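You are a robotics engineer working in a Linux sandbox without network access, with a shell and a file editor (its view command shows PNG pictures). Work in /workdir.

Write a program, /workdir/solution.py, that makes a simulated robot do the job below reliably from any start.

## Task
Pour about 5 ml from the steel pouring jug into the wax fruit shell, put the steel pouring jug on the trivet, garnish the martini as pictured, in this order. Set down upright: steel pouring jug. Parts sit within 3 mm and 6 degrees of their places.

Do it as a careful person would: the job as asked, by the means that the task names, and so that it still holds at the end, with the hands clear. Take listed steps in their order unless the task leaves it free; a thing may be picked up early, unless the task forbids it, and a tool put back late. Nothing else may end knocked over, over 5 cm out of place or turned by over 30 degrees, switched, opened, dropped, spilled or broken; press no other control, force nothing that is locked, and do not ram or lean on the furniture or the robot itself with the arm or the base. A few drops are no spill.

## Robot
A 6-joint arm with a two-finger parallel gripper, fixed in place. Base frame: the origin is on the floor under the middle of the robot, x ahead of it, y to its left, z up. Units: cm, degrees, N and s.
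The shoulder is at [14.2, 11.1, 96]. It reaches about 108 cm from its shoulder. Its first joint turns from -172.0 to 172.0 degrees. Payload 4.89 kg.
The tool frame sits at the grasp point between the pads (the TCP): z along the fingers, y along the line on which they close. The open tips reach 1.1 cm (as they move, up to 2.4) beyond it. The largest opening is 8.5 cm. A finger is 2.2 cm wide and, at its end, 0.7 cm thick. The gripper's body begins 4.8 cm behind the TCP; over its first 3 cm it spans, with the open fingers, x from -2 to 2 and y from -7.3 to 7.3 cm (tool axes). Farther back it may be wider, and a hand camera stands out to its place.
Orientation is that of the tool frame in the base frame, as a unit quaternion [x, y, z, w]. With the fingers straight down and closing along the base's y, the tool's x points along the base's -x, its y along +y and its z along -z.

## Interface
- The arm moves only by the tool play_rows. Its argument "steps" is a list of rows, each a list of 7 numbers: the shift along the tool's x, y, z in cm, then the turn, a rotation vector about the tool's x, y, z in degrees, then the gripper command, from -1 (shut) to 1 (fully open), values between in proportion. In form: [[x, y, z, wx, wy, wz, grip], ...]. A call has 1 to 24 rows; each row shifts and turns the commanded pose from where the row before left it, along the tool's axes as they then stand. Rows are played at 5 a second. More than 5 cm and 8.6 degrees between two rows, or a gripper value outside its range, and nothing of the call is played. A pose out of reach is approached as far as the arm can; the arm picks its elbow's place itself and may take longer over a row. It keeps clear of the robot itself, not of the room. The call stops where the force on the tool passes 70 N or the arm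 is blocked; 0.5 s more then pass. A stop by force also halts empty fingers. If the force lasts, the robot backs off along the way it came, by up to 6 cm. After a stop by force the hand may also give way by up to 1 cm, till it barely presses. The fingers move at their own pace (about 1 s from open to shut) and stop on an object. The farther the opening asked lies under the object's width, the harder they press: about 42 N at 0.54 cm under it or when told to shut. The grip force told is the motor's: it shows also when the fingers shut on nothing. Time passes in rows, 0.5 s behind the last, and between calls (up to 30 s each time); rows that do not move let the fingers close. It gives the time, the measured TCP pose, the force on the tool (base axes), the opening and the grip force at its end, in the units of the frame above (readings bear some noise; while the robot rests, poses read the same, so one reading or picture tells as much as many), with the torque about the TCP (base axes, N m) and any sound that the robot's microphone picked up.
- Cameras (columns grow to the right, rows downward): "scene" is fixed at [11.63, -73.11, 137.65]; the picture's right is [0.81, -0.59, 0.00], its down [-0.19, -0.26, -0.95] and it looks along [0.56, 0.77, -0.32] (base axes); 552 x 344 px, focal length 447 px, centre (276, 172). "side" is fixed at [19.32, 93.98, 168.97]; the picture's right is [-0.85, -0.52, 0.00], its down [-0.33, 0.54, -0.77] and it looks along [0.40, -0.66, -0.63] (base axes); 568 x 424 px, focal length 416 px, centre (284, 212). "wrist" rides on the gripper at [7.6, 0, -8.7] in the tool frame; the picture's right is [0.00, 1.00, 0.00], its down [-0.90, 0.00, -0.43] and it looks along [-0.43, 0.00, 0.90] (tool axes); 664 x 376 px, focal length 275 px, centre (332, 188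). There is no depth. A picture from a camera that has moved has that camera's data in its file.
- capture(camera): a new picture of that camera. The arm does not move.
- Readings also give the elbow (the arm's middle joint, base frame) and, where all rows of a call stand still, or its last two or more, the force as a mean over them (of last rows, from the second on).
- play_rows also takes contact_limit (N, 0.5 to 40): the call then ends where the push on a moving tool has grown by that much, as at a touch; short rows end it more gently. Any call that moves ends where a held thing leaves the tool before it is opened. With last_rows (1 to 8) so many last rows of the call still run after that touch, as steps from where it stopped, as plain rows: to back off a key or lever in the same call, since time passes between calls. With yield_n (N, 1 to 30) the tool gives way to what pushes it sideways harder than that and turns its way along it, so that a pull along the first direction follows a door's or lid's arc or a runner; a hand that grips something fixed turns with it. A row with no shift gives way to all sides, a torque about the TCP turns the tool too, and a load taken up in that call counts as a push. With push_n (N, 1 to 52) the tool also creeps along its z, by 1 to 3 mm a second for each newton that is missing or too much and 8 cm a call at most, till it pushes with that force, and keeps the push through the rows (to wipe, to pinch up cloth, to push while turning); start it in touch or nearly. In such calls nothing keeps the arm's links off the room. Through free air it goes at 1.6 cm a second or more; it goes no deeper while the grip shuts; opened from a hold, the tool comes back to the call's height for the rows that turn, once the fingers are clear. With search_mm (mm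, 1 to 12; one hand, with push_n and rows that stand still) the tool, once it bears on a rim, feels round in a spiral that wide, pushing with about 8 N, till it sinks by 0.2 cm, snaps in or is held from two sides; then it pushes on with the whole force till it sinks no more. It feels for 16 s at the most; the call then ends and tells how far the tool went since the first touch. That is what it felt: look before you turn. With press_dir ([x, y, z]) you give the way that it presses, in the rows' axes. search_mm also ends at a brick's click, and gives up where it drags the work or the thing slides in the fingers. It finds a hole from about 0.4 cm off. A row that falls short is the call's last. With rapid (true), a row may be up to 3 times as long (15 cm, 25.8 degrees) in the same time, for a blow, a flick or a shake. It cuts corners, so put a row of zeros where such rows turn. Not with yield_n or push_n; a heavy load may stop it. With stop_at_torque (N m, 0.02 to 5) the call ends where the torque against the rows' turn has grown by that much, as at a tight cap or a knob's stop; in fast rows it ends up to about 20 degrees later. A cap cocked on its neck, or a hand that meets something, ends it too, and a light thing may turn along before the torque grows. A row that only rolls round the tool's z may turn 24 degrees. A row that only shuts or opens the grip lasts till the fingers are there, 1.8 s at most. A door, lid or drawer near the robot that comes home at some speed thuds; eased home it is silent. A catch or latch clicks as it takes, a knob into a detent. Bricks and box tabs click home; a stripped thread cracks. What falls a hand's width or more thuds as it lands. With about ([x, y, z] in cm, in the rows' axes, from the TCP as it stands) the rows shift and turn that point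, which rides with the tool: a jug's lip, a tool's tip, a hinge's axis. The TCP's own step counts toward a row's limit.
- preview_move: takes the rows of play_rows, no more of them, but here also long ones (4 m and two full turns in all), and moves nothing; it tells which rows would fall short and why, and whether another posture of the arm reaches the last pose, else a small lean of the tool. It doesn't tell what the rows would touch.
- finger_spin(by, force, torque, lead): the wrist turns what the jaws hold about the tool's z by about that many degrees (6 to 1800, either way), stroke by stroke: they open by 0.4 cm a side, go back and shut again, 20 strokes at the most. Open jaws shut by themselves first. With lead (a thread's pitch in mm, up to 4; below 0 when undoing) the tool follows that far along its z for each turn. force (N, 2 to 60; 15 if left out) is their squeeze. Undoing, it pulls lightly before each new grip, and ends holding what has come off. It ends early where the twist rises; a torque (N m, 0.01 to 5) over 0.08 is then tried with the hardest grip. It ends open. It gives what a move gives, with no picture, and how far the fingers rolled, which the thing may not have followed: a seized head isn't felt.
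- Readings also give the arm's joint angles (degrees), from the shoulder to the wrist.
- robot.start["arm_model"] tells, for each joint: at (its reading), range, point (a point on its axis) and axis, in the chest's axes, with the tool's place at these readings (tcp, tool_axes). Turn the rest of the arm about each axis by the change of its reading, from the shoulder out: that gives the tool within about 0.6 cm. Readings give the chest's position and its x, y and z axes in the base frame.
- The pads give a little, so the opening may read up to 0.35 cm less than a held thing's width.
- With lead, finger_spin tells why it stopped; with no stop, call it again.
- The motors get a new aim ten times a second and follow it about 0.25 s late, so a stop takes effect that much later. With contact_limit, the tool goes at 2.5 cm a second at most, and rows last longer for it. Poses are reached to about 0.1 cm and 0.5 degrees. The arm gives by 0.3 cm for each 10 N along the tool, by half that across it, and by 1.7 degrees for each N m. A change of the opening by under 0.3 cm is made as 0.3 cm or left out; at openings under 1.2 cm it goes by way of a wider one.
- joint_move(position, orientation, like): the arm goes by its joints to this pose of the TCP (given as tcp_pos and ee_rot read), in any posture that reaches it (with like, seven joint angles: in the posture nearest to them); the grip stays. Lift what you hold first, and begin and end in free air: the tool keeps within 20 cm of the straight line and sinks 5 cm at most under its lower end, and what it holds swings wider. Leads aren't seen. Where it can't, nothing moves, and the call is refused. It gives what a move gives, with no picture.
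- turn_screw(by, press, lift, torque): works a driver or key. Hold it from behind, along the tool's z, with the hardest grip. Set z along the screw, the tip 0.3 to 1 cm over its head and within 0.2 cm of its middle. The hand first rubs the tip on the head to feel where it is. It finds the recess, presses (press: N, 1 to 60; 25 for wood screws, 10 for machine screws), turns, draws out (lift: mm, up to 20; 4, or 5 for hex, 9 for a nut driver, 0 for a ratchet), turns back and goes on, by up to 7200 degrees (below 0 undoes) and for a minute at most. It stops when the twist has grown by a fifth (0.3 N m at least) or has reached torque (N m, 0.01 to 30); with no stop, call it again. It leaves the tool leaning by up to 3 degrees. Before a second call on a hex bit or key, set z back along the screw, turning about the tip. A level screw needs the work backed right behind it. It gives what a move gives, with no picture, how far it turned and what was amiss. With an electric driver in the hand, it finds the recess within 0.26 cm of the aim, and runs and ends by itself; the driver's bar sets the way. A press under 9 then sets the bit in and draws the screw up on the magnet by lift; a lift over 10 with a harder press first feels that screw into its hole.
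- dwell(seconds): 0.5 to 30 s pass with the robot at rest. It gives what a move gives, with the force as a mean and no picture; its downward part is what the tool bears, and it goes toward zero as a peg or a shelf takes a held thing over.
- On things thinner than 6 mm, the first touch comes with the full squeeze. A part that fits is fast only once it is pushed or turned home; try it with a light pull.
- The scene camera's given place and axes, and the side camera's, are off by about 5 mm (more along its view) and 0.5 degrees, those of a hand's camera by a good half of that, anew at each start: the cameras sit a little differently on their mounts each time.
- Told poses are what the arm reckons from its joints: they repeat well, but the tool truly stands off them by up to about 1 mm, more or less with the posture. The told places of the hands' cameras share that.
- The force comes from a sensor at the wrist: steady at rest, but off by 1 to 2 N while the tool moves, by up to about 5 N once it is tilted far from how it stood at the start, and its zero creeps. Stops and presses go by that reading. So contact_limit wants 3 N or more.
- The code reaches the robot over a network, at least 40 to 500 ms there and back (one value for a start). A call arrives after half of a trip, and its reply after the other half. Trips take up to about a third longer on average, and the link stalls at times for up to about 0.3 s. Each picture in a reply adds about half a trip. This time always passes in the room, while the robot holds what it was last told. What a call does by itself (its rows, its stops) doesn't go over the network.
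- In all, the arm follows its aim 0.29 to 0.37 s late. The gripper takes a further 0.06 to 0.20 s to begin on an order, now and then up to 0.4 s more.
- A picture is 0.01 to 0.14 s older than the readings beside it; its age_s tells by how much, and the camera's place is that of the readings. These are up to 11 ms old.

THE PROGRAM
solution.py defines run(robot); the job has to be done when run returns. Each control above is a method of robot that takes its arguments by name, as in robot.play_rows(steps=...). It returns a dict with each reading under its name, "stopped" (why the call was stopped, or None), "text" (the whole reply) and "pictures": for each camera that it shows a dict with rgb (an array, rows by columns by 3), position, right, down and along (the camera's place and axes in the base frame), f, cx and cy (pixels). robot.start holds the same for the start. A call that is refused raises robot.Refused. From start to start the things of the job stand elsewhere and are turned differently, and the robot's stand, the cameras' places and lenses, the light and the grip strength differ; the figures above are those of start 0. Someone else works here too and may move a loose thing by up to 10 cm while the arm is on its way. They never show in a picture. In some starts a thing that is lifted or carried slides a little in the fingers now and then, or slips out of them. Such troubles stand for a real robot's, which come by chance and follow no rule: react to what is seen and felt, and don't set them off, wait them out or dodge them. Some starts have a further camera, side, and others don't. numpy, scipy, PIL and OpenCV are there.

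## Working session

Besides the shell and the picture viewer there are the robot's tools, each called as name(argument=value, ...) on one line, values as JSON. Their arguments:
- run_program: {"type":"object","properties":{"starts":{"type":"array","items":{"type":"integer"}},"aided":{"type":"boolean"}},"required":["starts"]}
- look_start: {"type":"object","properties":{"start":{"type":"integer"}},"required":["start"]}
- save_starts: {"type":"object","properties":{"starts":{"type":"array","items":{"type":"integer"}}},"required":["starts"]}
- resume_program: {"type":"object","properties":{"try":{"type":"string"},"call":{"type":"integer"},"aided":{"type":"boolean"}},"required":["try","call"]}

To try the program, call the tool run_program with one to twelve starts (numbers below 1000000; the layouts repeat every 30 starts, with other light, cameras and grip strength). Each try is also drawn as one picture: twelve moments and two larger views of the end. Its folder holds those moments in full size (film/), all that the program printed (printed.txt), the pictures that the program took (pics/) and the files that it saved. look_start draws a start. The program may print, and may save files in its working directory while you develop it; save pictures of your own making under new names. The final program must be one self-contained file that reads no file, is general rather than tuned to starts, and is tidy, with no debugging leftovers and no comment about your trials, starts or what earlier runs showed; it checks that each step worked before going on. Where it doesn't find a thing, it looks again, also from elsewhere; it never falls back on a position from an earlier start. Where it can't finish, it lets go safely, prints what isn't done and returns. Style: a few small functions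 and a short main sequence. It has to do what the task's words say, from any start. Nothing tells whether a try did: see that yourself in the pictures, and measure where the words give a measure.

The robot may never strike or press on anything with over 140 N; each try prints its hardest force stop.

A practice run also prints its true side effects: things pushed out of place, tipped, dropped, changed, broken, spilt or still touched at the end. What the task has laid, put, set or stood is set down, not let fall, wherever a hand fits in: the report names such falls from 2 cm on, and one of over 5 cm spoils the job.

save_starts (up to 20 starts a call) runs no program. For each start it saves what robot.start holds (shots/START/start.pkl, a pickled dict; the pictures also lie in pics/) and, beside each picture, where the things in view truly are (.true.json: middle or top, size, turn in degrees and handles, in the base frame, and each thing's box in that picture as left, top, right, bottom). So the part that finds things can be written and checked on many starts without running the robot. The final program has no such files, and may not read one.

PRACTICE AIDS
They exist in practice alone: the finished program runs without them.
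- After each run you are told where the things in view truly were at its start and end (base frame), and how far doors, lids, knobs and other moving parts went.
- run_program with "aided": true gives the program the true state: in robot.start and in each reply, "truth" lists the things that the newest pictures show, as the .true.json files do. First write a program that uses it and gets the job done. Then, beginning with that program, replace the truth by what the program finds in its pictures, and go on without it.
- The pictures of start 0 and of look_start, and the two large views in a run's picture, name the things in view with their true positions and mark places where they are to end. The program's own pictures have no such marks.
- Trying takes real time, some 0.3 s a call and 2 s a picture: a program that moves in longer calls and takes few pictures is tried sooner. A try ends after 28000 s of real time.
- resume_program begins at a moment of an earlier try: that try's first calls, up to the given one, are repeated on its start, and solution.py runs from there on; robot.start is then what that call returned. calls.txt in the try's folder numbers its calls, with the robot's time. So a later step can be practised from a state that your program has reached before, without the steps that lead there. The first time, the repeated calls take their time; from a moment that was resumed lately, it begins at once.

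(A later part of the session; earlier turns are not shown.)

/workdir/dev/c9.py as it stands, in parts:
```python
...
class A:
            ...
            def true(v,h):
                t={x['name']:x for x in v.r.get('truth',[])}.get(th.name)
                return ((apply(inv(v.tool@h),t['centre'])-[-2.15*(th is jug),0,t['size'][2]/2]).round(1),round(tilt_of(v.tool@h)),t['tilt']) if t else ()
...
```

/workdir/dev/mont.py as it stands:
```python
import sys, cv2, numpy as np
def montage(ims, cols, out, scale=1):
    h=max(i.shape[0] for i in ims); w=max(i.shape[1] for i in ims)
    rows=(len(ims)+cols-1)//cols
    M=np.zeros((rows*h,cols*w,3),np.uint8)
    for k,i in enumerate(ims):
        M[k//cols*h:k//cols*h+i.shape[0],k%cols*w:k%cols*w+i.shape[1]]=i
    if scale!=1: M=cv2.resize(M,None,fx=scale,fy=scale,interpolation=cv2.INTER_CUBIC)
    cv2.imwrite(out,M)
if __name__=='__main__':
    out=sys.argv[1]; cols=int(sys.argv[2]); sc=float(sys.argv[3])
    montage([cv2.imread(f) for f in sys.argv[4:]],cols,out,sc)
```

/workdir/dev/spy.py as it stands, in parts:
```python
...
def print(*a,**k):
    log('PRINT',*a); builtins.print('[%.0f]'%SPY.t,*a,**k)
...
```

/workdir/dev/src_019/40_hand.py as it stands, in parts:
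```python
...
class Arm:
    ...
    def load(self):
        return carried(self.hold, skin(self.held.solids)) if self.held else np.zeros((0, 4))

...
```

```bash
cd /workdir && cat src/60_place.py src/70_pour.py src/80_main.py dev/spy.py dev/extra.py
```

```text
# ---------------------------------------------------------------- picking and placing

PADS = shift(z=.5)
PACE = {jug: .7, shell: .5, martini: .7}
PECKS = np.vstack([[0, 0, 0], ring(.16, n=6), ring(.32, n=12), ring(.5, n=16)])


def back_off(thing):
    return shift(z=-max(4., 1.3 * thing.size))


def gap_for(width):
    return width + (1.2 if width > 2 else 1.7)


def access(thing, *without):
    """A measure of how freely the hand gets at a thing by a grip: below 0 if it doesn't."""
    hard, soft = Space(placed(thing)), Space(placed(thing, board, garnish_board, *without), 0)

    def room(T, width):
        poses = T, T @ back_off(thing), shift(z=3) @ T
        if any(hard.room(P, opening) < .08 for P, opening in [(T, width), *((P, gap_for(width)) for P in poses)]):
            return -1.
        return min(soft.room(P, gap_for(width)) for P in poses)
    return room


def plan(arm, thing, seat):
    """The grip on a thing and its turn in a seat that suit the hand best."""
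    at_start, at_seat, options = access(thing), access(thing, seat.base), []
    for cost, grip, width in thing.grips:
        A = thing.pose @ grip
        room = at_start(A, width)
        for yaw_cost, yaw in seat.yaws() if room > 0 else ():
            way = effort(arm.aim, A) + 1.5 * effort(A, seat.pose(yaw) @ grip)
            options.append((cost + yaw_cost + way + 6 * abs(A[2, 1]), room, grip, width, yaw))
    choice, least = None, np.inf
    for cost, room, grip, width, yaw in sorted(options, key=lambda option: option[0]):
        if cost < least:
            room = min(room, at_seat(seat.pose(yaw) @ grip, width), 1.5)
            if room > 0 and cost + 1.5 * (1.5 - room) < least:
                choice, least = (grip, width, yaw), cost + 1.5 * (1.5 - room)
    if choice is None:
        raise Trouble(f"no way to get hold of the {thing.name}")
    log("plan", thing.name, least, step_of(inv(FINGERS_DOWN) @ choice[0]), choice[1:])
    return choice


def withdraw(arm, thing, width):
    arm.grip(gap_for(width))
    arm.move(arm.aim @ back_off(thing), .4)


def pick(arm, thing, grip, width):
    arm.grip(gap_for(width))
    seen = refit(thing, views_on_arrival(arm, thing.pose @ grip @ back_off(thing)))
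    if thing is not martini or tilt_of(seen) > 15:
        thing.pose = seen
    if arm.move(thing.pose @ grip, .4, contact_limit=6):
        landing = step_of(inv(thing.pose @ grip) @ arm.tool)
        arm.grip(width - .6)
        log("gripped", thing.name, landing, arm.opening, arm.reading["gripper_force"], arm.reading["force"])
    if not (arm.grips() and -.6 < arm.opening - width < .5):
        withdraw(arm, thing, max(width, arm.opening) if arm.grips() else width)
        raise Trouble(f"the fingers missed the {thing.name}")
    thing.mark_seated(False)
    arm.held, arm.hold, arm.taken = thing, inv(grip @ nudge(landing * [1, 0, 1, 0, 1, 0])), arm.aim
    if not arm.move(shift(z=thing.sunk + 2.5) @ arm.aim, .25):
        raise Trouble(f"the {thing.name} did not come up")
    log("lifted", arm.opening, arm.reading["gripper_force"], arm.reading["force"])
    fit_hold(arm, [arm.look()])


def fit_hold(arm, views):
    """See that the hand still holds its thing, and correct the pose of a heavy one: it may have slid or turned between the pads."""
    looks, near = moved(inv(PADS) @ arm.hold, arm.held.held_looks), [copy.copy(view) for view in views]
    support, T = 1., np.eye(4)
    if looks:
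        for view in near:
            view.tool, view.floor = inv(PADS), -99.
            view.remount(view.mount)
        guesses = best([scan(looks, turn(Y, angle), near, lattice(.9, .1, (X, Z)), 1.5) for angle in range(-24, 25, 2)], 4)
        stay, *slid = (refine(looks, T, near, arm.held.play) for T in [T, *(T for _, T in guesses)])
        support, T = best([(stay[0] + .04, stay[1]), *slid])[0]
        log("hold", arm.held.name, stay[0], step_of(stay[1]), *([best(slid)[0][0], step_of(T)] if T is not stay[1] else []))
    if support < LEAST_SUPPORT * 1.3 or not arm.grips():
        raise Trouble(f"the {arm.held.name} has slipped in the fingers")
    arm.hold = PADS @ T @ inv(PADS) @ arm.hold
    for view in views:
        view.hold = arm.hold


def let_go(arm):
    thing, arm.held = arm.held, None
    thing.pose = arm.tool @ arm.hold if arm.grips() else rested(thing, pose(arm.tool[:3, 3]))
    withdraw(arm, thing, arm.opening)


def lower(arm, T, pace=.02, force=4):
    """Creep down to a pose till something bears. Gives the height left."""
    arm.play(line(arm.aim, T, pace), contact_limit=force)
    return arm.tool[2, 3] - T[2, 3]


def feel_for_seat(arm, T, depth):
    """Lower the hand to a pose, trying round it while the held thing lands on the rim of its seat."""
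    offsets, stops = list(PECKS), []
    while offsets and arm.grips():
        offset, above = offsets.pop(0), stops[-1][0] + depth + .3 if stops else depth + .8
        if stops and not arm.move(shift(z=depth + .3) @ arm.aim, .25) or not arm.move(pose(offset + above * Z) @ T, .25, contact_limit=6):
            break
        stops.append((lower(arm, pose(offset - .4 * Z) @ T, min(.012 + .008 * depth, .025)) - .4, offset))
        log("lowered", arm.held.name, offset[:2], "left", stops[-1][0], (arm.tool - T)[:2, 3], arm.reading["force"], arm.reading["torque"])
        heights = sorted(height for height, _ in stops)
        rim = max([depth, *heights[-2:-1]])
        if stops[-1][0] < rim - .62 * depth or not depth:
            return
        if heights[0] < rim - .62 * depth:
            offsets.insert(0, stops.pop(np.argmin([height for height, _ in stops]))[1])
    raise Trouble(f"the {arm.held.name} does not go in")


def insert(arm, seat, yaw):
    """Carry the held thing to a seat and leave it there."""
    def tool(height):
        return seat.pose(yaw, height) @ inv(arm.hold)
    for _ in range(3):
        views = views_on_arrival(arm, tool(seat.depth + 2.5), PACE.get(arm.held, 1.))
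        fit_hold(arm, views)
        if space(arm.held).room(tool(0), arm.opening) < -.15:
            raise Trouble(f"the {arm.held.name} has turned too far in the fingers")
        if apart(arm.aim, tool(seat.depth + 2.5))[1] < 8:
            break
    if seat.depth:
        seat.base.pose = refit(seat.base, views, turning=False)
    feel_for_seat(arm, tool(0), seat.depth)
    arm.look()
    let_go(arm)


def put_back(arm):
    """Set down what the hand holds where it was taken from or, if there is no way there, right below."""
    if arm.held and arm.grips():
        lay = tilt_of(arm.held.pose) > 15
        with contextlib.suppress(Trouble):
            fit_hold(arm, [arm.look()])
        target = arm.taken if lay else arm.held.pose @ inv(arm.hold)
        with contextlib.suppress(Trouble):
            arm.travel(shift(z=arm.held.sunk + 2.5 + lay * arm.held.size) @ target, .5)
        lower(arm, shift(z=(target - arm.aim)[2, 3] - 1) @ arm.aim, force=10 if lay else 4)
        arm.hold = inv(target) @ arm.held.pose
    if arm.held:
        let_go(arm)


def is_seated(thing, views):
    seat = thing.seat
    thing.mark_seated(False)
    if np.linalg.norm(thing.centre() - apply(seat.pose(), thing.middle)) < 2:
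        if seat.depth:
            seat.base.pose = refit(seat.base, views, turning=False)
        D = inv(seat.pose()) @ thing.pose
        miss, askew = np.linalg.norm(apply(D, thing.middle) - thing.middle), abs(wrap(bearing(D[:, 0]), seat.period))
        log("seated", thing.name, apply(D, thing.middle) - thing.middle, tilt_of(D), wrap(bearing(D[:, 0]), seat.period))
        thing.mark_seated(miss < .3 + .3 * (seat.depth or 3) and tilt_of(D) < 9 and (seat.askew < 1 or askew < 3.5))
    return thing.seated


def assemble(arm, thing):
    """Bring a thing to its seat and see that it sits there."""
    if not thing.seat.base.sure:
        locate(arm, thing.seat.base)
    for tries_left in range(3, -1, -1):
        if is_seated(thing, locate(arm, thing)):
            return
        if tries_left:
            grip, width, yaw = plan(arm, thing, thing.seat)
            pick(arm, thing, grip, width)
            insert(arm, thing.seat, yaw)
    raise Trouble(f"the {thing.name} does not sit right")


def stand_up(arm, thing):
    """Stand a fallen thing on the freest part of the table, where it is easy to take again. The squat swirl rights itself there."""
    if tilt_of(thing.pose) > 15 and locate(arm, thing) and tilt_of(thing.pose) > 15:
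        others = Space(placed(thing), 0)
        places = [(others.gap(np.r_[apply(trivet.pose, place + 3 * Z), 0][None]), place) for place in block((-27, -22), range(0, 40, 4), [0])]
        lean = pose(Z * 1.6 * np.sin(np.radians(tilt_of(thing.pose))), thing.pose[:3, :3]) if thing is swirl else None
        seat = Seat(trivet, pose(best(places)[0][1]), 0, lean=lean)
        grip, width, yaw = plan(arm, thing, seat)
        pick(arm, thing, grip, width)
        insert(arm, seat, yaw)


# ---------------------------------------------------------------- pouring

LEVELS = np.arange(.35, 2.05, .02)
RADII = np.interp(LEVELS, (.35, .6, .9, 1.1, 1.5, 1.8, 2.05), (.4, .8, 1.08, 1.18, 1.3, 1.36, 1.41))
VOLUMES = np.cumsum(np.pi * RADII ** 2 * .02)
ENOUGH, READY_TILT, FIRST_TILT, LAST_TILT = 4.5, 68., 78.5, 92.


def follow_lip(arm, view):
    """Correct the tipped jug's place in the hand by where the view shows its lip."""
    T = view.tool @ arm.hold
    support, seen = refine([JUG_RIM], T, [view], [.15, .15, .15, 1, 1, 1], (14, 10, 7, 5, 3, 2, 2))
    slide, ray = apply(seen, LIP) - apply(T, LIP), unit(apply(T, LIP) - view.camera[:3, 3])
    log("lip", support, slide - ray * (slide @ ray), slide @ ray)
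    if not arm.grips() or support < LEAST_SUPPORT or np.linalg.norm(np.cross(slide, ray)) > 1:
        raise Trouble(f"the {jug.name} has slid in the fingers")
    arm.hold = view.hold = inv(view.tool) @ pose(slide - ray * (slide @ ray)) @ T
    return view


def wall_colours(view):
    """How yellow the shell's inner wall is, level by level, where the view shows it."""
    view = view.behind(view.tool @ view.hold, JUG_RIM[1])
    support, T = refine(shell.looks, shell.pose, [view], [.1, .1, .02, 0, 0, 0])
    if support < LEAST_SUPPORT * .7:
        raise Trouble(f"the {shell.name} is not where it was")
    wall, eye = np.array([ring(r, z) for r, z in zip(RADII, LEVELS)]), apply(inv(T), view.camera[:3, 3])
    mouth = wall + (eye - wall) * ((2.1 - wall[..., 2:]) / (eye[2] - wall[..., 2:]))
    uv = view.project(apply(T, wall))
    shown = (np.linalg.norm(mouth[..., :2], axis=-1) < 1.25) & (sample(view.free, uv) > .9)
    return np.where(shown, sample(view.shade("yellow", 1.2), uv), np.nan)


class Gauge:
    """Tells the wax in the shell (ml) by the level up to which its wall has turned yellow."""
    empty = None

    def read(self, view):
        colours = wall_colours(view)
        self.empty = np.nanmedian(colours) if self.empty is None else self.empty
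        votes = np.cumsum(np.nansum(np.tanh((colours - self.empty - .12) / .06), axis=1))
        return VOLUMES[votes.argmax()] if votes.max() > 10 else 0.


def over_shell(heading, side, tilt, above=0.):
    """The jug's pose with its lip over the shell, rolled so that the camera sees past it."""
    height = max(3.1, .8 + LIP[2] * np.cos(np.radians(tilt)) - .45 * np.sin(np.radians(tilt))) + above
    lip = shift(-.25 + (above > 0) * min(4, .7 * (height - 3.1)), side * .75, height)
    return pose(shell.pose[:3, 3]) @ turn(Z, heading) @ lip @ turn(Y, tilt) @ turn(Z, side * 18) @ pose(-LIP)


def plan_pour():
    """The grip on the jug's rim, the side it is on and the heading to pour in."""
    obstacles, reach, options = space(jug), access(jug), []
    for (_, grip, width), side in zip(jug.grips, (1, -1)):
        load = carried(inv(grip), skin(jug.solids))
        for heading in ALL_ROUND if reach(jug.pose @ grip, width) > .3 else ():
            stages = (0, 2.5), (35, 2.5), (READY_TILT, 2.5), (FIRST_TILT - 3,), (86,)
            if all(obstacles.room(over_shell(heading, side, *stage) @ grip, width, load) > .3 for stage in stages):
                options.append((-abs(wrap(heading - bearing(shell.centre() - jug.centre()))), grip, width, side, heading))
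    if not options:
        raise Trouble("no room to pour")
    return best(options)[0][1:]


def dribble(arm, tool, gauge):
    """Tip the jug in short nods, a little farther each time, till the shell holds enough."""
    def measure():
        return gauge.read(follow_lip(arm, arm.look()))
    tilt, poured = FIRST_TILT, measure()
    while poured < ENOUGH or measure() < ENOUGH - .2:
        if tilt > LAST_TILT or not arm.play([tool(tilt - less) for less in [1.5] + [0] * 5 + [1.5] + [3] * 5]):
            raise Trouble("the pour was cut short")
        before, poured = poured, measure()
        log("nod", tilt, poured)
        tilt += .4 if poured == 0 else .1 * (poured - before) + .2 * (poured - before < .4)


def pour(arm, gauge):
    def tool(tilt, above=0.):
        return over_shell(heading, side, tilt, above) @ inv(arm.hold)

    def swing(start, end):
        return arm.play([tool(start + (end - start) * share, 2.5) for share in np.sin(np.linspace(0, np.pi / 2, 24)[1:]) ** 2])
    for thing in trivet, shell, jug:
        locate(arm, thing)
    grip, width, side, heading = plan_pour()
    pick(arm, jug, grip, width)
    fit_hold(arm, views_from(arm, [tool(0, 2.5)], PACE[jug]))
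    try:
        if not (arm.move(tool(0, 2.5), .3) and swing(0, READY_TILT)):
            raise Trouble("the pour was cut short")
        wall_colours(follow_lip(arm, arm.look()))
        arm.move(tool(FIRST_TILT - 3), .3)
        dribble(arm, tool, gauge)
    finally:
        tilt = min(READY_TILT, tilt_of(arm.aim @ arm.hold))
        arm.move(tool(tilt, 2.5), .3)
        swing(tilt, 0)


def park_jug(arm):
    if arm.held:
        fit_hold(arm, [arm.look()])
        reach, tools = access(jug, trivet), {yaw: jug.seat.pose(yaw) @ inv(arm.hold) for yaw in ALL_ROUND}
        insert(arm, jug.seat, max(tools, key=lambda yaw: min(reach(tools[yaw], arm.opening), 1.5) - effort(arm.aim, tools[yaw])))
    put_back(arm)
    assemble(arm, jug)


# ---------------------------------------------------------------- the job

def attempt(arm, step, *arguments):
    """Do a step, beginning it anew after trouble. Tells whether it was done."""
    for _ in range(3):
        try:
            step(arm, *arguments)
            return True
        except (Trouble, arm.robot.Refused) as trouble:
            print(trouble)
            put_back(arm)
    return False


def clear_away(arm):
    arm.travel(shift(45, 20, 125) @ FINGERS_DOWN)


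def run(robot):
    arm = Arm(robot)
    steps = [("finding the things", survey), ("calibrating the camera", calibrate),
             ("pouring the wax", pour, Gauge()), ("putting the jug on the trivet", park_jug),
             *((f"standing up the {thing.name}", stand_up, thing) for thing in (shot, swirl)),
             *((f"placing the {thing.name}", assemble, thing) for thing in GARNISH)]
    while steps and attempt(arm, *steps[0][1:]):
        steps.pop(0)
    attempt(arm, clear_away)
    print("Not done: " + ", ".join(step[0] for step in steps) if steps else "Done.")


import pickle,time,traceback,builtins
np.set_printoptions(precision=2,suppress=True,linewidth=250)
SPY=None
def log(*a):
    f=lambda x: '%.2f'%x if isinstance(x,(float,np.floating)) else str(np.round(np.array(x,float),2)) if isinstance(x,(list,tuple)) else str(x)
    builtins.print('%4.0f v%d c%d'%(SPY.t,SPY.n,SPY.calls),*map(f,a),file=open('log.txt','a'))
def print(*a,**k):
    log('PRINT',*a); builtins.print('[%.0f]'%SPY.t,*a,**k)
class Spy:
    def __init__(s,robot):
        s.t=0; s.r=robot; s.start=robot.start; s.Refused=robot.Refused; s.truth={}; s.last=robot.start; s.note(robot.start); s.n=0; s.calls=0; s.arm=None
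    def note(s,rep):
        s.t=rep.get('time_s',s.t+.4)
        for t in rep.get('truth',[]): s.truth[t['name']]=t
    def capture(s,camera):
        rep=s.r.capture(camera=camera); s.note(rep); s.n+=1; s.calls+=1; arm=s.arm
        tag='/'.join(f.name for f in traceback.extract_stack()[:-2] if f.name in globals() and f.name not in('run','_run','attempt','views_from'))
        extra=dict(mount=arm.mount,offset=arm.picture_offset,held=arm.held and arm.held.name,hold=arm.hold,poses={t.name:t.pose for t in THINGS})
        pickle.dump(dict(rep,t=s.t,tag=tag,last={k:v for k,v in s.last.items() if k not in('pictures','truth')},all=s.truth,**extra),open(f'v{s.n:03d}.pkl','wb'))
        return rep
    def __getattr__(s,name):
        def call(**kw):
            s.last=getattr(s.r,name)(**kw); s.note(s.last); s.calls+=1
            if s.last.get('stopped') and not 'contact_limit' in kw or 'sound' in s.last: log('STOP',s.last.get('stopped'),s.last.get('sound'),s.last.get('opening'),s.last.get('gripper_force'))
            return s.last
        return call
_Arm=Arm
class Arm(_Arm):
    def __init__(s,robot):
        global SPY
        SPY=Spy(robot); SPY.arm=s; _Arm.__init__(s,SPY)


class Late(Exception): pass
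def attempt(arm, step, *arguments):
    log('STEP',step.__name__,*[a.name for a in arguments if hasattr(a,'name')])
    for _ in range(2):
        if SPY.t>LIMIT: return False
        try:
            step(arm, *arguments)
            return True
        except (Trouble, arm.robot.Refused) as trouble:
            print(trouble)
            put_back(arm)
    return step not in (survey,calibrate) and not (arguments and arguments[0] is martini)
LIMIT=850
```

View /workdir/start0/pics/000_scene.png

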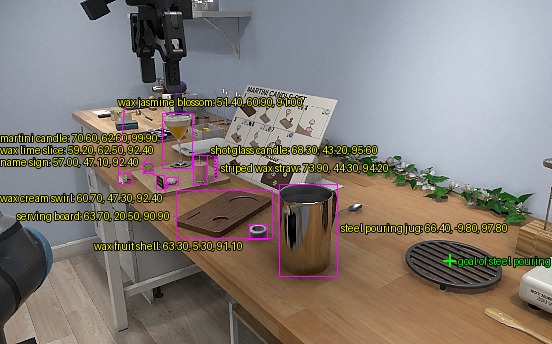

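```bash
cd /workdir && ls dev && cat build.sh && cat dev/e1.py && cat dev/sm.py && cat dev/lg.py && sed -n 1,80p dev/util.py
```

```text
b1.py
b2.py
b3.py
ba.py
base0.py
c1.py
c10.py
c11.py
c2.py
c3.py
c4.py
c5.py
c6.py
c7.py
c8.py
c9.py
cal.pkl
crops.py
d1.py
e1.py
e2.py
e3.py
e4.py
e5.py
e6.py
e7.py
e8.py
extra.py
f1.py
f2.py
f3.py
f4.py
f5.py
g1.py
g2.py
g3.py
h1.py
h2.py
h3.py
k.py
lg.py
lying.pkl
m.png
m1.py
m10.py
m2.png
m2.py
m3.py
m4.py
m5.py
m6.py
m7.py
m8.py
m9.py
mock.py
mock2.py
mont.py
mounts.pkl
nr.py
nr2.py
s1.py
s10.py
s11.py
s12.py
s13.py
s2.py
s3.py
s4.py
s5.py
s6.py
s7.py
s8.py
s9.py
shell.pkl
show.py
sm.py
spy.py
src_017
src_019
swirls.pkl
t1.py
t2.py
util.py
x0.py
#!/bin/sh
cd /workdir; cat src/[1-8]*.py dev/spy.py "$@" > solution.py
exec(open('dev/util.py').read())
np.set_printoptions(precision=2,suppress=True)
import re
rows=[]
for d in sorted(glob.glob(f'runs/{sys.argv[1]}_start*')):
    L=[l.split() for l in open(d+'/log.txt')]; R=open(d+'/log.txt').read().split('\n')
    seen={}
    for w,l in zip(L,R):
        if w[3]=='lowered': seen.setdefault(int(w[1][1:]),[]).append(l)
    for i,ls in seen.items():
        r=pickle.load(open(f'{d}/v{i:03d}.pkl','rb')); th=BYNAME[r['held']]
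        if th is jug or 'stand_up' in r['tag']: continue
        n=pickle.load(open(f'{d}/v{i+1:03d}.pkl','rb')); tool=r['offset']@told_tool(r['pictures']['wrist'])
        T={x['name']:x for x in r.get('truth',[])}; base=th.seat.base; tb=r['all'][base.name]
        Pb=pose(tb['centre'])@turn(Z,tb['yaw'])@shift(z=-tb['size'][2]/2); Bb=n['poses'][base.name]
        eb=((Bb-Pb)@th.seat.mouth)[:3,3]
        P=tool@n['hold']; t=T.get(th.name); eh=apply(P,[0,0,t['size'][2]/2])-t['centre'] if t else np.full(3,np.nan)
        ax=unit(tool[:2,1]); F=np.array([[ax[1],-ax[0]],ax])
        off=np.array(re.search(r'\[(.*?)\]',ls[-1]).group(1).split(),float)
        rows.append((THINGS.index(th),'%-4s %-6s v%d n%d base %s z%.2f yaw %.1f hold %s z%.2f tilt %s | got %s'%(d[14:],th.name.split()[-2][:5],i,len(ls),F@eb[:2],eb[2],wrap(bearing(Bb[:,0])-tb['yaw']),F@eh[:2],eh[2],t and t['tilt'],F@off if len(ls)<35 else '-')))
for _,s in sorted(rows,key=lambda r:r[0]): print(re.sub(r'\b0\.','.',re.sub(' +',' ',s)).replace('[ ','['))
import sys,re,glob
N={'steel pouring jug':'jug','wax fruit shell':'shell','martini candle':'martini','shot glass candle':'shot','wax cream swirl':'swirl','wax jasmine blossom':'blossom','name sign':'sign','wax lime slice':'lime','striped wax straw':'straw','serving board':'board'}
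for d in sorted(glob.glob(f'/workdir/runs/{sys.argv[1]}_start*'),key=lambda s:int(s.split('start')[-1])):
    if len(sys.argv)>2 and d.split('start')[-1] not in sys.argv[2:]: continue
    out=d.split('_')[-1][5:]+':'; pk=0; nod=None
    for l in open(d+'/log.txt'):
        for a,b in N.items(): l=l.replace(a,b)
        w=l.split()
        if w[3]!='lowered' and pk: out+=' p%d'%pk; pk=0
        if w[3]=='STEP': out+=(' %sml'%nod if nod else '')+(' |%s %s'%(w[0],w[-1]) if w[4]!='stand_up' else ''); nod=None
        elif w[3]=='lowered': pk+=1
        elif w[3]=='nod': nod=w[-1]
        elif w[3]=='PRINT' and w[4]!='Not': out+=' !'+' '.join(w[5:])
        elif w[3]=='STOP': out+=' STOP'
        elif w[3]=='sweep' and int(w[0])>150: out+=' sw'
    print(out,'end',w[0])
import sys,re
d=sys.argv[1]; t0,t1=(int(a) for a in sys.argv[2:4]); skip=sys.argv[4].split(',') if len(sys.argv)>4 else []
N={'steel pouring jug':'jug','wax fruit shell':'shell','martini candle':'martini','shot glass candle':'shot','wax cream swirl':'swirl','wax jasmine blossom':'blossom','name sign':'sign','wax lime slice':'lime','striped wax straw':'straw','serving board':'board'}
pk=[]
def flush():
    global pk
    if pk: print('     pecks',' '.join(pk)); pk=[]
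for l in open(f'/workdir/runs/{d}/log.txt'):
    w=l.split()
    if not t0<=int(w[0])<=t1 or w[3] in skip: continue
    for a,b in N.items(): l=l.replace(a,b)
    l=re.sub(r' stopped in row.*| row \d+:.*','',l.strip()) if w[3]=='lowered' else l.strip()
    l=re.sub(r' +',' ',l).replace('[ ','[').replace(' ]',']').replace('0.','.').replace('1.0 ','1 ') if 0 else re.sub(r'(?<![0-9])0\.(?=[0-9])','.',re.sub(r' +',' ',l).replace('[ ','[').replace(' ]',']'))
    if w[3]=='lowered' and '[0. 0.] left' not in l: pk.append(l.split('left ')[1].split()[0]); continue
    flush(); print(l[:170])
flush()
import sys,pickle,glob,time,json,os
sys.path.insert(0,'/workdir/dev')
from mont import montage
from scipy.spatial.distance import cdist
for _f in sorted(glob.glob('/workdir/src/[1-8]*.py')): exec(open(_f).read())
np.set_printoptions(precision=3,suppress=True,linewidth=200)
def loadv(d,tag=None):
    V=[]
    for f in sorted(glob.glob(f'/workdir/runs/{d}/v*.pkl')):
        r=pickle.load(open(f,'rb')); c=r['pictures']['wrist']
        if tag and r['tag']!=tag: continue
        R=np.array([c['right'],c['down'],c['along']]).T; u,_,vt=np.linalg.svd(R)
        V.append(dict(C=pose(c['position'],u@vt),rgb=c['rgb'],r=r,tag=r['tag'],truth=r.get('all')))
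    return V
def prj(C,P):
    q=apply(inv(C),P); return q[...,:2]/q[...,2:]*275+[331.5,187.5]
def ortho(v,T,xr,yr,k,D=np.eye(4)):
    x,y=np.meshgrid(np.arange(*xr,1/k),np.arange(yr[1],yr[0],-1/k))
    u=prj(v['C']@D,apply(T,np.dstack([x,y,0*x]))).astype(np.float32)
    return cv2.remap(v['rgb'][...,::-1].copy(),u[...,0],u[...,1],cv2.INTER_CUBIC)
def grid(im,xr,yr,k,s=1):
    im=im.copy()
    for x in np.arange(np.ceil(xr[0]),xr[1],s):
        for y in np.arange(np.ceil(yr[0]),yr[1],s):
            cv2.circle(im,(int(round((x-xr[0])*k)),int(round((yr[1]-y)*k))),2 if x%5==0 and y%5==0 else 1,(0,0,255) if x==0 or y==0 else (0,255,0),-1)
    return im
def views_of(d,tag=None,mount=None):
    out=[]
    for v in loadv(d,tag):
        r=v['r']; L=r.get('last') or dict(tcp_pos=(v['C']@inv(MOUNT))[:3,3],opening=8.5); w=View(r['pictures']['wrist'],pose(L['tcp_pos'],told_tool(r['pictures']['wrist'])[:3,:3]),L['opening'],MOUNT if mount is None else mount); w.rgb=v['rgb']; w.truth=v['truth'] or {t['name']:t for t in r.get('truth',[])}; w.tag=v['tag']; out.append(w)
    return out
def vortho(v,T,xr,yr,k):
    x,y=np.meshgrid(np.arange(*xr,1/k),np.arange(yr[1],yr[0],-1/k))
    u=v.project(apply(T,np.dstack([x,y,0*x]))).astype(np.float32)
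    return cv2.remap(v.rgb[...,::-1].copy(),u[...,0],u[...,1],cv2.INTER_CUBIC)
def overlay(v,T,looks,size=400,pad=1.25,dots=True):
    P=np.vstack([p for _,ps in looks for p in ps]); u=v.project(apply(T,P)); c=(u.max(0)+u.min(0))/2; k=size/max((u.max(0)-u.min(0)).max()*pad,40)
    M=np.array([[-k,0,size/2+k*c[0]],[0,-k,size/2+k*c[1]]])
    im=cv2.warpAffine(v.rgb[...,::-1].copy(),M,(size,size),flags=cv2.INTER_CUBIC)
    im=(255*(im/255)**.8).astype(np.uint8)
    if dots:
      for _,sh,p,n,uv in edges(v,T,looks):
        o,cl=edge_offsets(v,sh,n,uv,2)
        for a,b,g in zip(uv,o,cl):
            cv2.circle(im,tuple((16*(M[:,:2]@a+M[:,2])).round().astype(int)),20,(0,255,0) if g>.4 and abs(b)<1 else (0,0,255),-1,cv2.LINE_AA,4)
    return im
def report(looks,T,V):
    for sh,ps in looks:
        A=[];b=[];w=[]
        for v in V:
            for _,s,p,n,uv in edges(v,T,[(sh,ps)]):
                o,cl=edge_offsets(v,s,n,uv,2.5); J=np.einsum('nk,nkj->nj',n,motion(lambda D:v.project(apply(T@D,p)))[...,:3])
                z=apply(inv(v.camera),apply(T,p))[:,2]
                A.append(np.c_[J,275/z]);b.append(o);w.append(cl)
        if not A: continue
        A,b,w=map(np.concatenate,(A,b,w)); x=np.zeros(4)
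        for s in (2,1,.7,.5,.5):
            W=w/(1+((b-A@x)/s)**2)**2; x=np.linalg.solve(A.T*W@A+np.eye(4),A.T@(W*b))
        print('   ',sh,'at',ps[0].mean(0).round(2),'shift',x[:3],'grow %.3f'%x[3],'support %.2f'%np.mean(w*(abs(b-A@x)<1)),'rms %.2f'%np.sqrt(np.sum(W*(b-A@x)**2)/W.sum()))
def rounded(a,b,r,z,c=(0,0)):
    p=ring(r,z,n=24); return p+np.sign(p*[1,1,0]+[1e-6,1e-6,0])*[a-r,b-r,0]+[*c,0]
def fitmodel(make,par,sets,slack,reaches=(6,5,4,3,3,2,2,2),pr=.3,fixed=()):
    """make(**par)->looks; sets: list of [T,views]; optimises par and poses (pieces keep vertex identity)"""
    names=[k for k in par if k not in fixed]; par=dict(par); p0=dict(par); T0=[s[0] for s in sets]
    for reach in reaches:
        L=make(**par); Ld=[make(**{**par,k:par[k]+.01}) for k in names]
        A=[];b=[];w=[]; n=len(names)+6*len(sets)
        for si,(T,V) in enumerate(sets):
            for v in V:
                for li,(sh,ps) in enumerate(L):
                    E=[e for e in edges(v,T,L) if e[0]==li]
                    if not E: continue
                    p,nr,uv=E[0][2:]
                    allp=np.vstack(ps); D=cdist(p,allp); idx=np.argsort(D,1)[:,:2]; wd=1/(np.take_along_axis(D,idx,1)+1e-6); wd/=wd.sum(1,keepdims=True)
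                    J=np.zeros((len(p),n))
                    for j,l2 in enumerate(Ld):
                        dp=((np.vstack(l2[li][1])-allp)[idx]*wd[...,None]).sum(1)
                        J[:,j]=np.sum(nr*(v.project(apply(T,p+dp))-uv),1)*100
                    J[:,len(names)+6*si:len(names)+6*si+6]=np.einsum('nk,nkj->nj',nr,motion(lambda D:v.project(apply(T@D,p))))
                    o,cl=edge_offsets(v,sh,nr,uv,reach); A.append(J);b.append(o);w.append(cl)
```

```bash
cd /workdir && python - <<'E'
import json,glob
f=sorted(glob.glob('shots/0/**/*.true.json',recursive=True))
print(f)
for t in json.load(open(f[0])): print(t)
E
```

```text
['shots/0/pics/000_scene.true.json', 'shots/0/pics/000_side.true.json', 'shots/0/pics/000_wrist.true.json']
time_s
things
```

```bash
cd /workdir && python - <<'E'
import json,glob
for t in json.load(open('shots/0/pics/000_side.true.json'))['things']: print(t)
E
python dev/e1.py 019; sed -n 80,140p dev/util.py
```

```text
{'name': 'steel pouring jug', 'centre': [66.4, -9.8, 97.8], 'size': [14.8, 10.4, 15.5], 'yaw': -167.0, 'tilt': 0, 'foot_top_z': [90.0, 105.5], 'handles': [[73.5, -8.2, 100.0]], 'box': [305, 131, 356, 189]}
{'name': 'wax fruit shell', 'centre': [63.3, 5.3, 91.1], 'size': [4.3, 4.3, 2.1], 'yaw': -75.0, 'tilt': 0, 'foot_top_z': [90.0, 92.1], 'box': [306, 197, 320, 209]}
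{'name': 'trivet', 'top': [86.5, -29.5, 91.8], 'size': [12.2, 12.2], 'yaw': -90.0}
{'name': 'serving board', 'centre': [63.7, 20.5, 90.9], 'size': [24.0, 14.0, 1.8], 'yaw': -157.0, 'tilt': 0, 'foot_top_z': [90.0, 91.8], 'box': [239, 212, 331, 257]}
{'name': 'martini candle', 'centre': [70.6, 62.6, 99.9], 'size': [9.7, 9.6, 17.1], 'yaw': 78.0, 'tilt': 0, 'foot_top_z': [91.4, 108.5], 'box': [116, 263, 177, 347]}
{'name': 'shot glass candle', 'centre': [68.3, 43.2, 95.6], 'size': [4.3, 4.3, 8.4], 'yaw': -48.0, 'tilt': 0, 'foot_top_z': [91.4, 99.8], 'box': [211, 255, 230, 284]}
{'name': 'wax cream swirl', 'centre': [60.7, 47.3, 92.4], 'size': [3.2, 3.2, 2.0], 'yaw': -26.0, 'tilt': 0, 'foot_top_z': [91.4, 93.4], 'box': [230, 295, 245, 308]}
{'name': 'name sign', 'centre': [57.0, 47.1, 92.4], 'size': [5.0, 0.3, 4.0], 'yaw': -93.0, 'tilt': 0, 'foot_top_z': [90.4, 94.4], 'box': [243, 293, 258, 317]}
{'name': 'wax jasmine blossom', 'centre': [51.4, 60.9, 91.0], 'size': [3.6, 3.6, 4.0], 'yaw': -121.0, 'tilt': 65, 'foot_top_z': [88.1, 93.8], 'box': [226, 359, 247, 378]}
{'name': 'wax lime slice', 'centre': [59.2, 62.5, 92.4], 'size': [0.6, 3.4, 3.4], 'yaw': -93.0, 'tilt': 0, 'foot_top_z': [90.7, 94.1], 'box': [193, 346, 206, 360]}
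{'name': 'striped wax straw', 'centre': [73.9, 44.3, 94.2], 'size': [0.6, 0.6, 8.0], 'yaw': -93.0, 'tilt': 0, 'foot_top_z': [90.2, 98.2], 'box': [197, 252, 203, 274]}
0 marti v75 n1 base [-.07 -.08] z0.00 yaw -.5 hold [-.09 -.06] z0.14 tilt 1 | got [. .]
13 marti v92 n22 base [. .04] z0.00 yaw .3 hold [-.04 .06] z0.04 tilt 2 | got [.48 .12]
13 marti v103 n3 base [.02 .05] z0.00 yaw .3 hold [-.03 .04] z0.70 tilt 1 | got [.08 -.14]
14 marti v90 n3 base [.03 .15] z0.00 yaw -.1 hold [-.23 .12] z0.11 tilt 0 | got [-.02 .16]
14 marti v101 n2 base [.02 .14] z0.00 yaw -.1 hold [-.02 .06] z0.11 tilt 1 | got [.1 .12]
15 marti v90 n7 base [-.01 -.13] z0.00 yaw .3 hold [-.13 .03] z0.11 tilt 1 | got [.12 .11]
17 marti v83 n1 base [.01 -.06] z0.00 yaw -.1 hold [.05 -.03] z-.01 tilt 1 | got [. .]
17 marti v94 n11 base [.01 .1 ] z0.00 yaw -.1 hold [-.03 -. ] z0.08 tilt 1 | got [.21 -.25]
2 marti v73 n8 base [.07 .11] z0.00 yaw -.3 hold [-.02 -.03] z0.13 tilt 1 | got [-.2 -.25]
26 marti v107 n2 base [.08 -.04] z0.00 yaw .4 hold [-.02 -.02] z0.12 tilt 1 | got [-.04 .15]
5 marti v136 n8 base [-.15 -.03] z-.00 yaw .2 hold [-.14 -.02] z-.01 tilt 1 | got [.28 .15]
9 marti v79 n8 base [-.05 -.08] z0.00 yaw .6 hold [-.1 -.02] z0.10 tilt 0 | got [-.11 .3 ]
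9 marti v90 n2 base [.07 .03] z0.00 yaw .6 hold [-.06 -.07] z0.09 tilt 1 | got [.09 -.13]
9 marti v101 n3 base [.04 -.13] z0.00 yaw -.4 hold [-.07 .03] z0.10 tilt 1 | got [.15 -.07]
0 glass v89 n7 base [.11 -.07] z0.00 yaw -.5 hold [-.05 -.03] z0.02 tilt 0 | got [-.13 .1 ]
13 glass v116 n5 base [.05 .03] z0.00 yaw .3 hold [.02 .03] z-.01 tilt 0 | got [. .16]
14 glass v114 n1 base [-.13 -. ] z0.00 yaw -.1 hold [-.15 .03] z-.21 tilt 0 | got [. .]
15 glass v102 n35 base [-.04 .02] z0.00 yaw -.7 hold [-.06 .01] z0.07 tilt 0 | got -
17 glass v107 n1 base [-.03 .14] z0.00 yaw -.1 hold [-.09 -.02] z-.01 tilt 0 | got [. .]
2 glass v92 n1 base [.06 .02] z0.00 yaw -.3 hold [.04 .06] z-.00 tilt 0 | got [. .]
26 glass v121 n1 base [-.01 -.02] z0.00 yaw .4 hold [-.09 -.02] z0.04 tilt 0 | got [. .]
5 glass v149 n1 base [-.03 .01] z-.00 yaw .2 hold [-. .05] z-.28 tilt 0 | got [. .]
9 glass v114 n7 base [.04 .1 ] z0.00 yaw -.4 hold [.02 -.01] z-.03 tilt 0 | got [-.1 -.12]
0 cream v102 n1 base [-.07 -.1 ] z0.00 yaw 40.0 hold [.02 .01] z0.03 tilt 1 | got [. .]
13 cream v171 n1 base [. -.01] z0.00 yaw 98.0 hold [.1 -.06] z-.04 tilt 0 | got [. .]
14 cream v127 n1 base [.05 -.03] z0.00 yaw 82.0 hold [.12 -.07] z-.01 tilt 0 | got [. .]
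15 cream v115 n1 base [.01 .02] z-.00 yaw -107.0 hold [-.01 .03] z-.01 tilt 0 | got [. .]
17 cream v120 n1 base [-.08 .08] z0.00 yaw 122.0 hold [-.06 .01] z-.02 tilt 0 | got [. .]
2 cream v105 n1 base [-.07 .04] z0.00 yaw -54.0 hold [.08 -.05] z-.02 tilt 0 | got [. .]
26 cream v135 n1 base [-.02 -.05] z-.00 yaw 140.0 hold [.04 -.05] z-.03 tilt 0 | got [. .]
5 cream v163 n1 base [-.03 -. ] z0.00 yaw -147.0 hold [.08 .02] z-.07 tilt 0 | got [. .]
9 cream v128 n1 base [-.05 .02] z-.00 yaw -55.0 hold [.02 .06] z0.02 tilt 0 | got [. .]
0 jasmi v116 n1 base [-.07 .05] z0.00 yaw -.5 hold [-.08 -.01] z0.06 tilt 0 | got [. .]
13 jasmi v185 n35 base [-.04 .02] z0.00 yaw .3 hold [.11 -.27] z-.08 tilt 13 | got -
14 jasmi v140 n1 base [.17 -.03] z0.00 yaw -.1 hold [.01 -.11] z0.11 tilt 5 | got [. .]
15 jasmi v127 n1 base [.02 -.02] z0.00 yaw -.7 hold [-.02 -.06] z0.17 tilt 1 | got [. .]
17 jasmi v134 n35 base [-.11 .09] z0.00 yaw -.1 hold [.08 .05] z0.02 tilt 1 | got -
2 jasmi v118 n35 base [-.01 .17] z0.00 yaw -.3 hold [.01 .03] z-.03 tilt 2 | got -
2 jasmi v128 n1 base [-.05 .05] z0.00 yaw -.3 hold [-.09 -.01] z-.04 tilt 2 | got [. .]
26 jasmi v149 n3 base [-.05 -.06] z0.00 yaw .4 hold [.03 -.02] z0.10 tilt 1 | got [.14 .08]
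5 jasmi v176 n8 base [-.11 .08] z-.00 yaw .2 hold [.03 .05] z-.15 tilt 1 | got [.27 -.17]
9 jasmi v141 n7 base [-.08 .02] z0.00 yaw -.4 hold [-.07 -.03] z0.06 tilt 4 | got [.15 -.07]
0 name v128 n1 base [.02 -.14] z0.00 yaw -.5 hold [.02 .03] z-.01 tilt 1 | got [. .]
14 name v159 n5 base [.09 .11] z0.00 yaw -.1 hold [.09 .1 ] z0.74 tilt 1 | got [-.16 -.02]
15 name v140 n1 base [-. -.04] z0.00 yaw -.7 hold [-.02 -.07] z0.09 tilt 0 | got [. .]
2 name v140 n35 base [-.05 .07] z0.00 yaw -.3 hold [-.13 -.04] z-.15 tilt 0 | got -
26 name v161 n36 base [-.1 -.04] z0.00 yaw .4 hold [-.07 -. ] z0.50 tilt 1 | got -
5 name v188 n1 base [-.1 . ] z-.00 yaw .2 hold [-.09 .04] z-.07 tilt 1 | got [. .]
9 name v153 n7 base [-.05 .03] z0.00 yaw .6 hold [.04 -. ] z0.04 tilt 0 | got [.15 .05]
0 wax v140 n1 base [-.05 .01] z0.05 yaw -.8 hold [-.12 -.05] z0.07 tilt 1 | got [. .]
14 wax v172 n5 base [-.05 -.01] z0.05 yaw -.6 hold [. -.03] z-.00 tilt 2 | got [.09 -.13]
15 wax v154 n1 base [-.03 . ] z0.05 yaw .7 hold [-.06 . ] z0.02 tilt 0 | got [. .]
9 wax v167 n1 base [.06 .06] z0.05 yaw -1.3 hold [-.08 .01] z-.02 tilt 1 | got [. .]
0 lime v153 n1 base [.07 .01] z0.05 yaw -1.8 hold [-.03 -.01] z0.02 tilt 1 | got [. .]
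14 lime v186 n1 base [.23 .12] z0.05 yaw -3.6 hold [. .06] z0.03 tilt 1 | got [. .]
0 fruit v166 n36 base [-.01 -.11] z0.05 yaw -1.8 hold [-.03 .05] z-.02 tilt 0 | got -
14 fruit v200 n29 base [.02 -. ] z0.05 yaw -2.6 hold [.19 -.09] z-.00 tilt 0 | got [. .]
                    o,cl=edge_offsets(v,sh,nr,uv,reach); A.append(J);b.append(o);w.append(cl)
        A,b,w=map(np.concatenate,(A,b,w)); sl=[slack]*len(sets) if np.ndim(slack)==1 else slack
        prior=1/np.maximum(np.r_[[pr]*len(names),np.ravel(sl)],1e-4)**2
        sofar=np.r_[[par[k]-p0[k] for k in names],np.ravel([step_of(inv(a)@s[0]) for a,s in zip(T0,sets)])]; x=np.zeros(n)
        for s in reach*np.array([.8,.6,.4,.3,.3]):
            W=w/(1+((b-A@x)/s)**2)**2; x=np.linalg.solve(A.T*W@A+np.diag(prior),A.T@(W*b)-prior*sofar)
        for j,k in enumerate(names): par[k]+=x[j]
        for si,s in enumerate(sets): s[0]=s[0]@nudge(x[len(names)+6*si:][:6])
    print({k:round(float(v),3) for k,v in par.items()},'support %.2f'%np.mean(w*(abs(b-A@x)<1)))
    for a,s in zip(T0,sets): print('   ',step_of(inv(a)@s[0]))
    return par
def BOARD_(bx=-6,by=1,br=3.9,sx=6,sy=3,sr=1.93,hx=.9,hy=-4.1,hr=.25,lx=7.6,ly=-4.2,ll=2.63,lw=.21):
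    return [('±brown',[rounded(12,7,1.5,1.8)]),('dark',[ring(br,1.8,(bx,by))]),('dark',[ring(sr,1.8,(sx,sy))]),('dark',[ring(hr,1.8,(hx,hy))]),('dark',[block((lx-ll,lx+ll),(ly-lw,ly+lw),[1.8])])]


def load(d,i):
    r=pickle.load(open(f'/workdir/runs/{d}/v{i:03d}.pkl','rb')); p=r['pictures']['wrist']
    v=View(p,r['offset']@told_tool(p),r['last'].get('opening',8.5),r['mount']); v.rgb=p['rgb']; v.r=r; v.tag=r['tag']; v.i=i; v.truth=r['all']; return v
def loadall(d,pre=''):
    out=[]
    for f in sorted(glob.glob(f'/workdir/runs/{d}/v*.pkl')):
        r=pickle.load(open(f,'rb'))
        if 'wrist' in r['pictures'] and r['tag'].startswith(pre): out.append(load(d,int(f[-7:-4])))
    return out
log=lambda *a:None
BYNAME={t.name:t for t in THINGS}
def restore(v):
    for t in THINGS: t.pose=v.r['poses'][t.name]
_load=load
def load(d,i):
    v=_load(d,i); v.held=BYNAME.get(v.r['held']); v.hold=v.r['hold']; return v
def truepose(v,th):
    t=v.truth[th.name]; P=pose(t['centre'])@turn(Z,t['yaw'])@shift(z=-t['size'][2]/2)
    return P@shift(2.15) if th is jug else P@turn(Z,90) if th is lime else P
def draw(v,items,k=1,crop=None):
    im=cv2.resize((255*(v.rgb[...,::-1]/255)**.8).astype(np.uint8),None,fx=k,fy=k,interpolation=cv2.INTER_CUBIC)
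    for T,looks,col in items:
        for _,sh,p,n,uv in edges(v,T,looks,4):
            for a in uv: cv2.circle(im,tuple((16*((a+.5)*k-.5)).round().astype(int)),14,col,-1,cv2.LINE_AA,4)
    if crop is not None: im=im[int(crop[1]*k):int(crop[3]*k),int(crop[0]*k):int(crop[2]*k)].copy()
    cv2.putText(im,str(v.i),(5,18),0,.6,(0,0,255),2); return im
```

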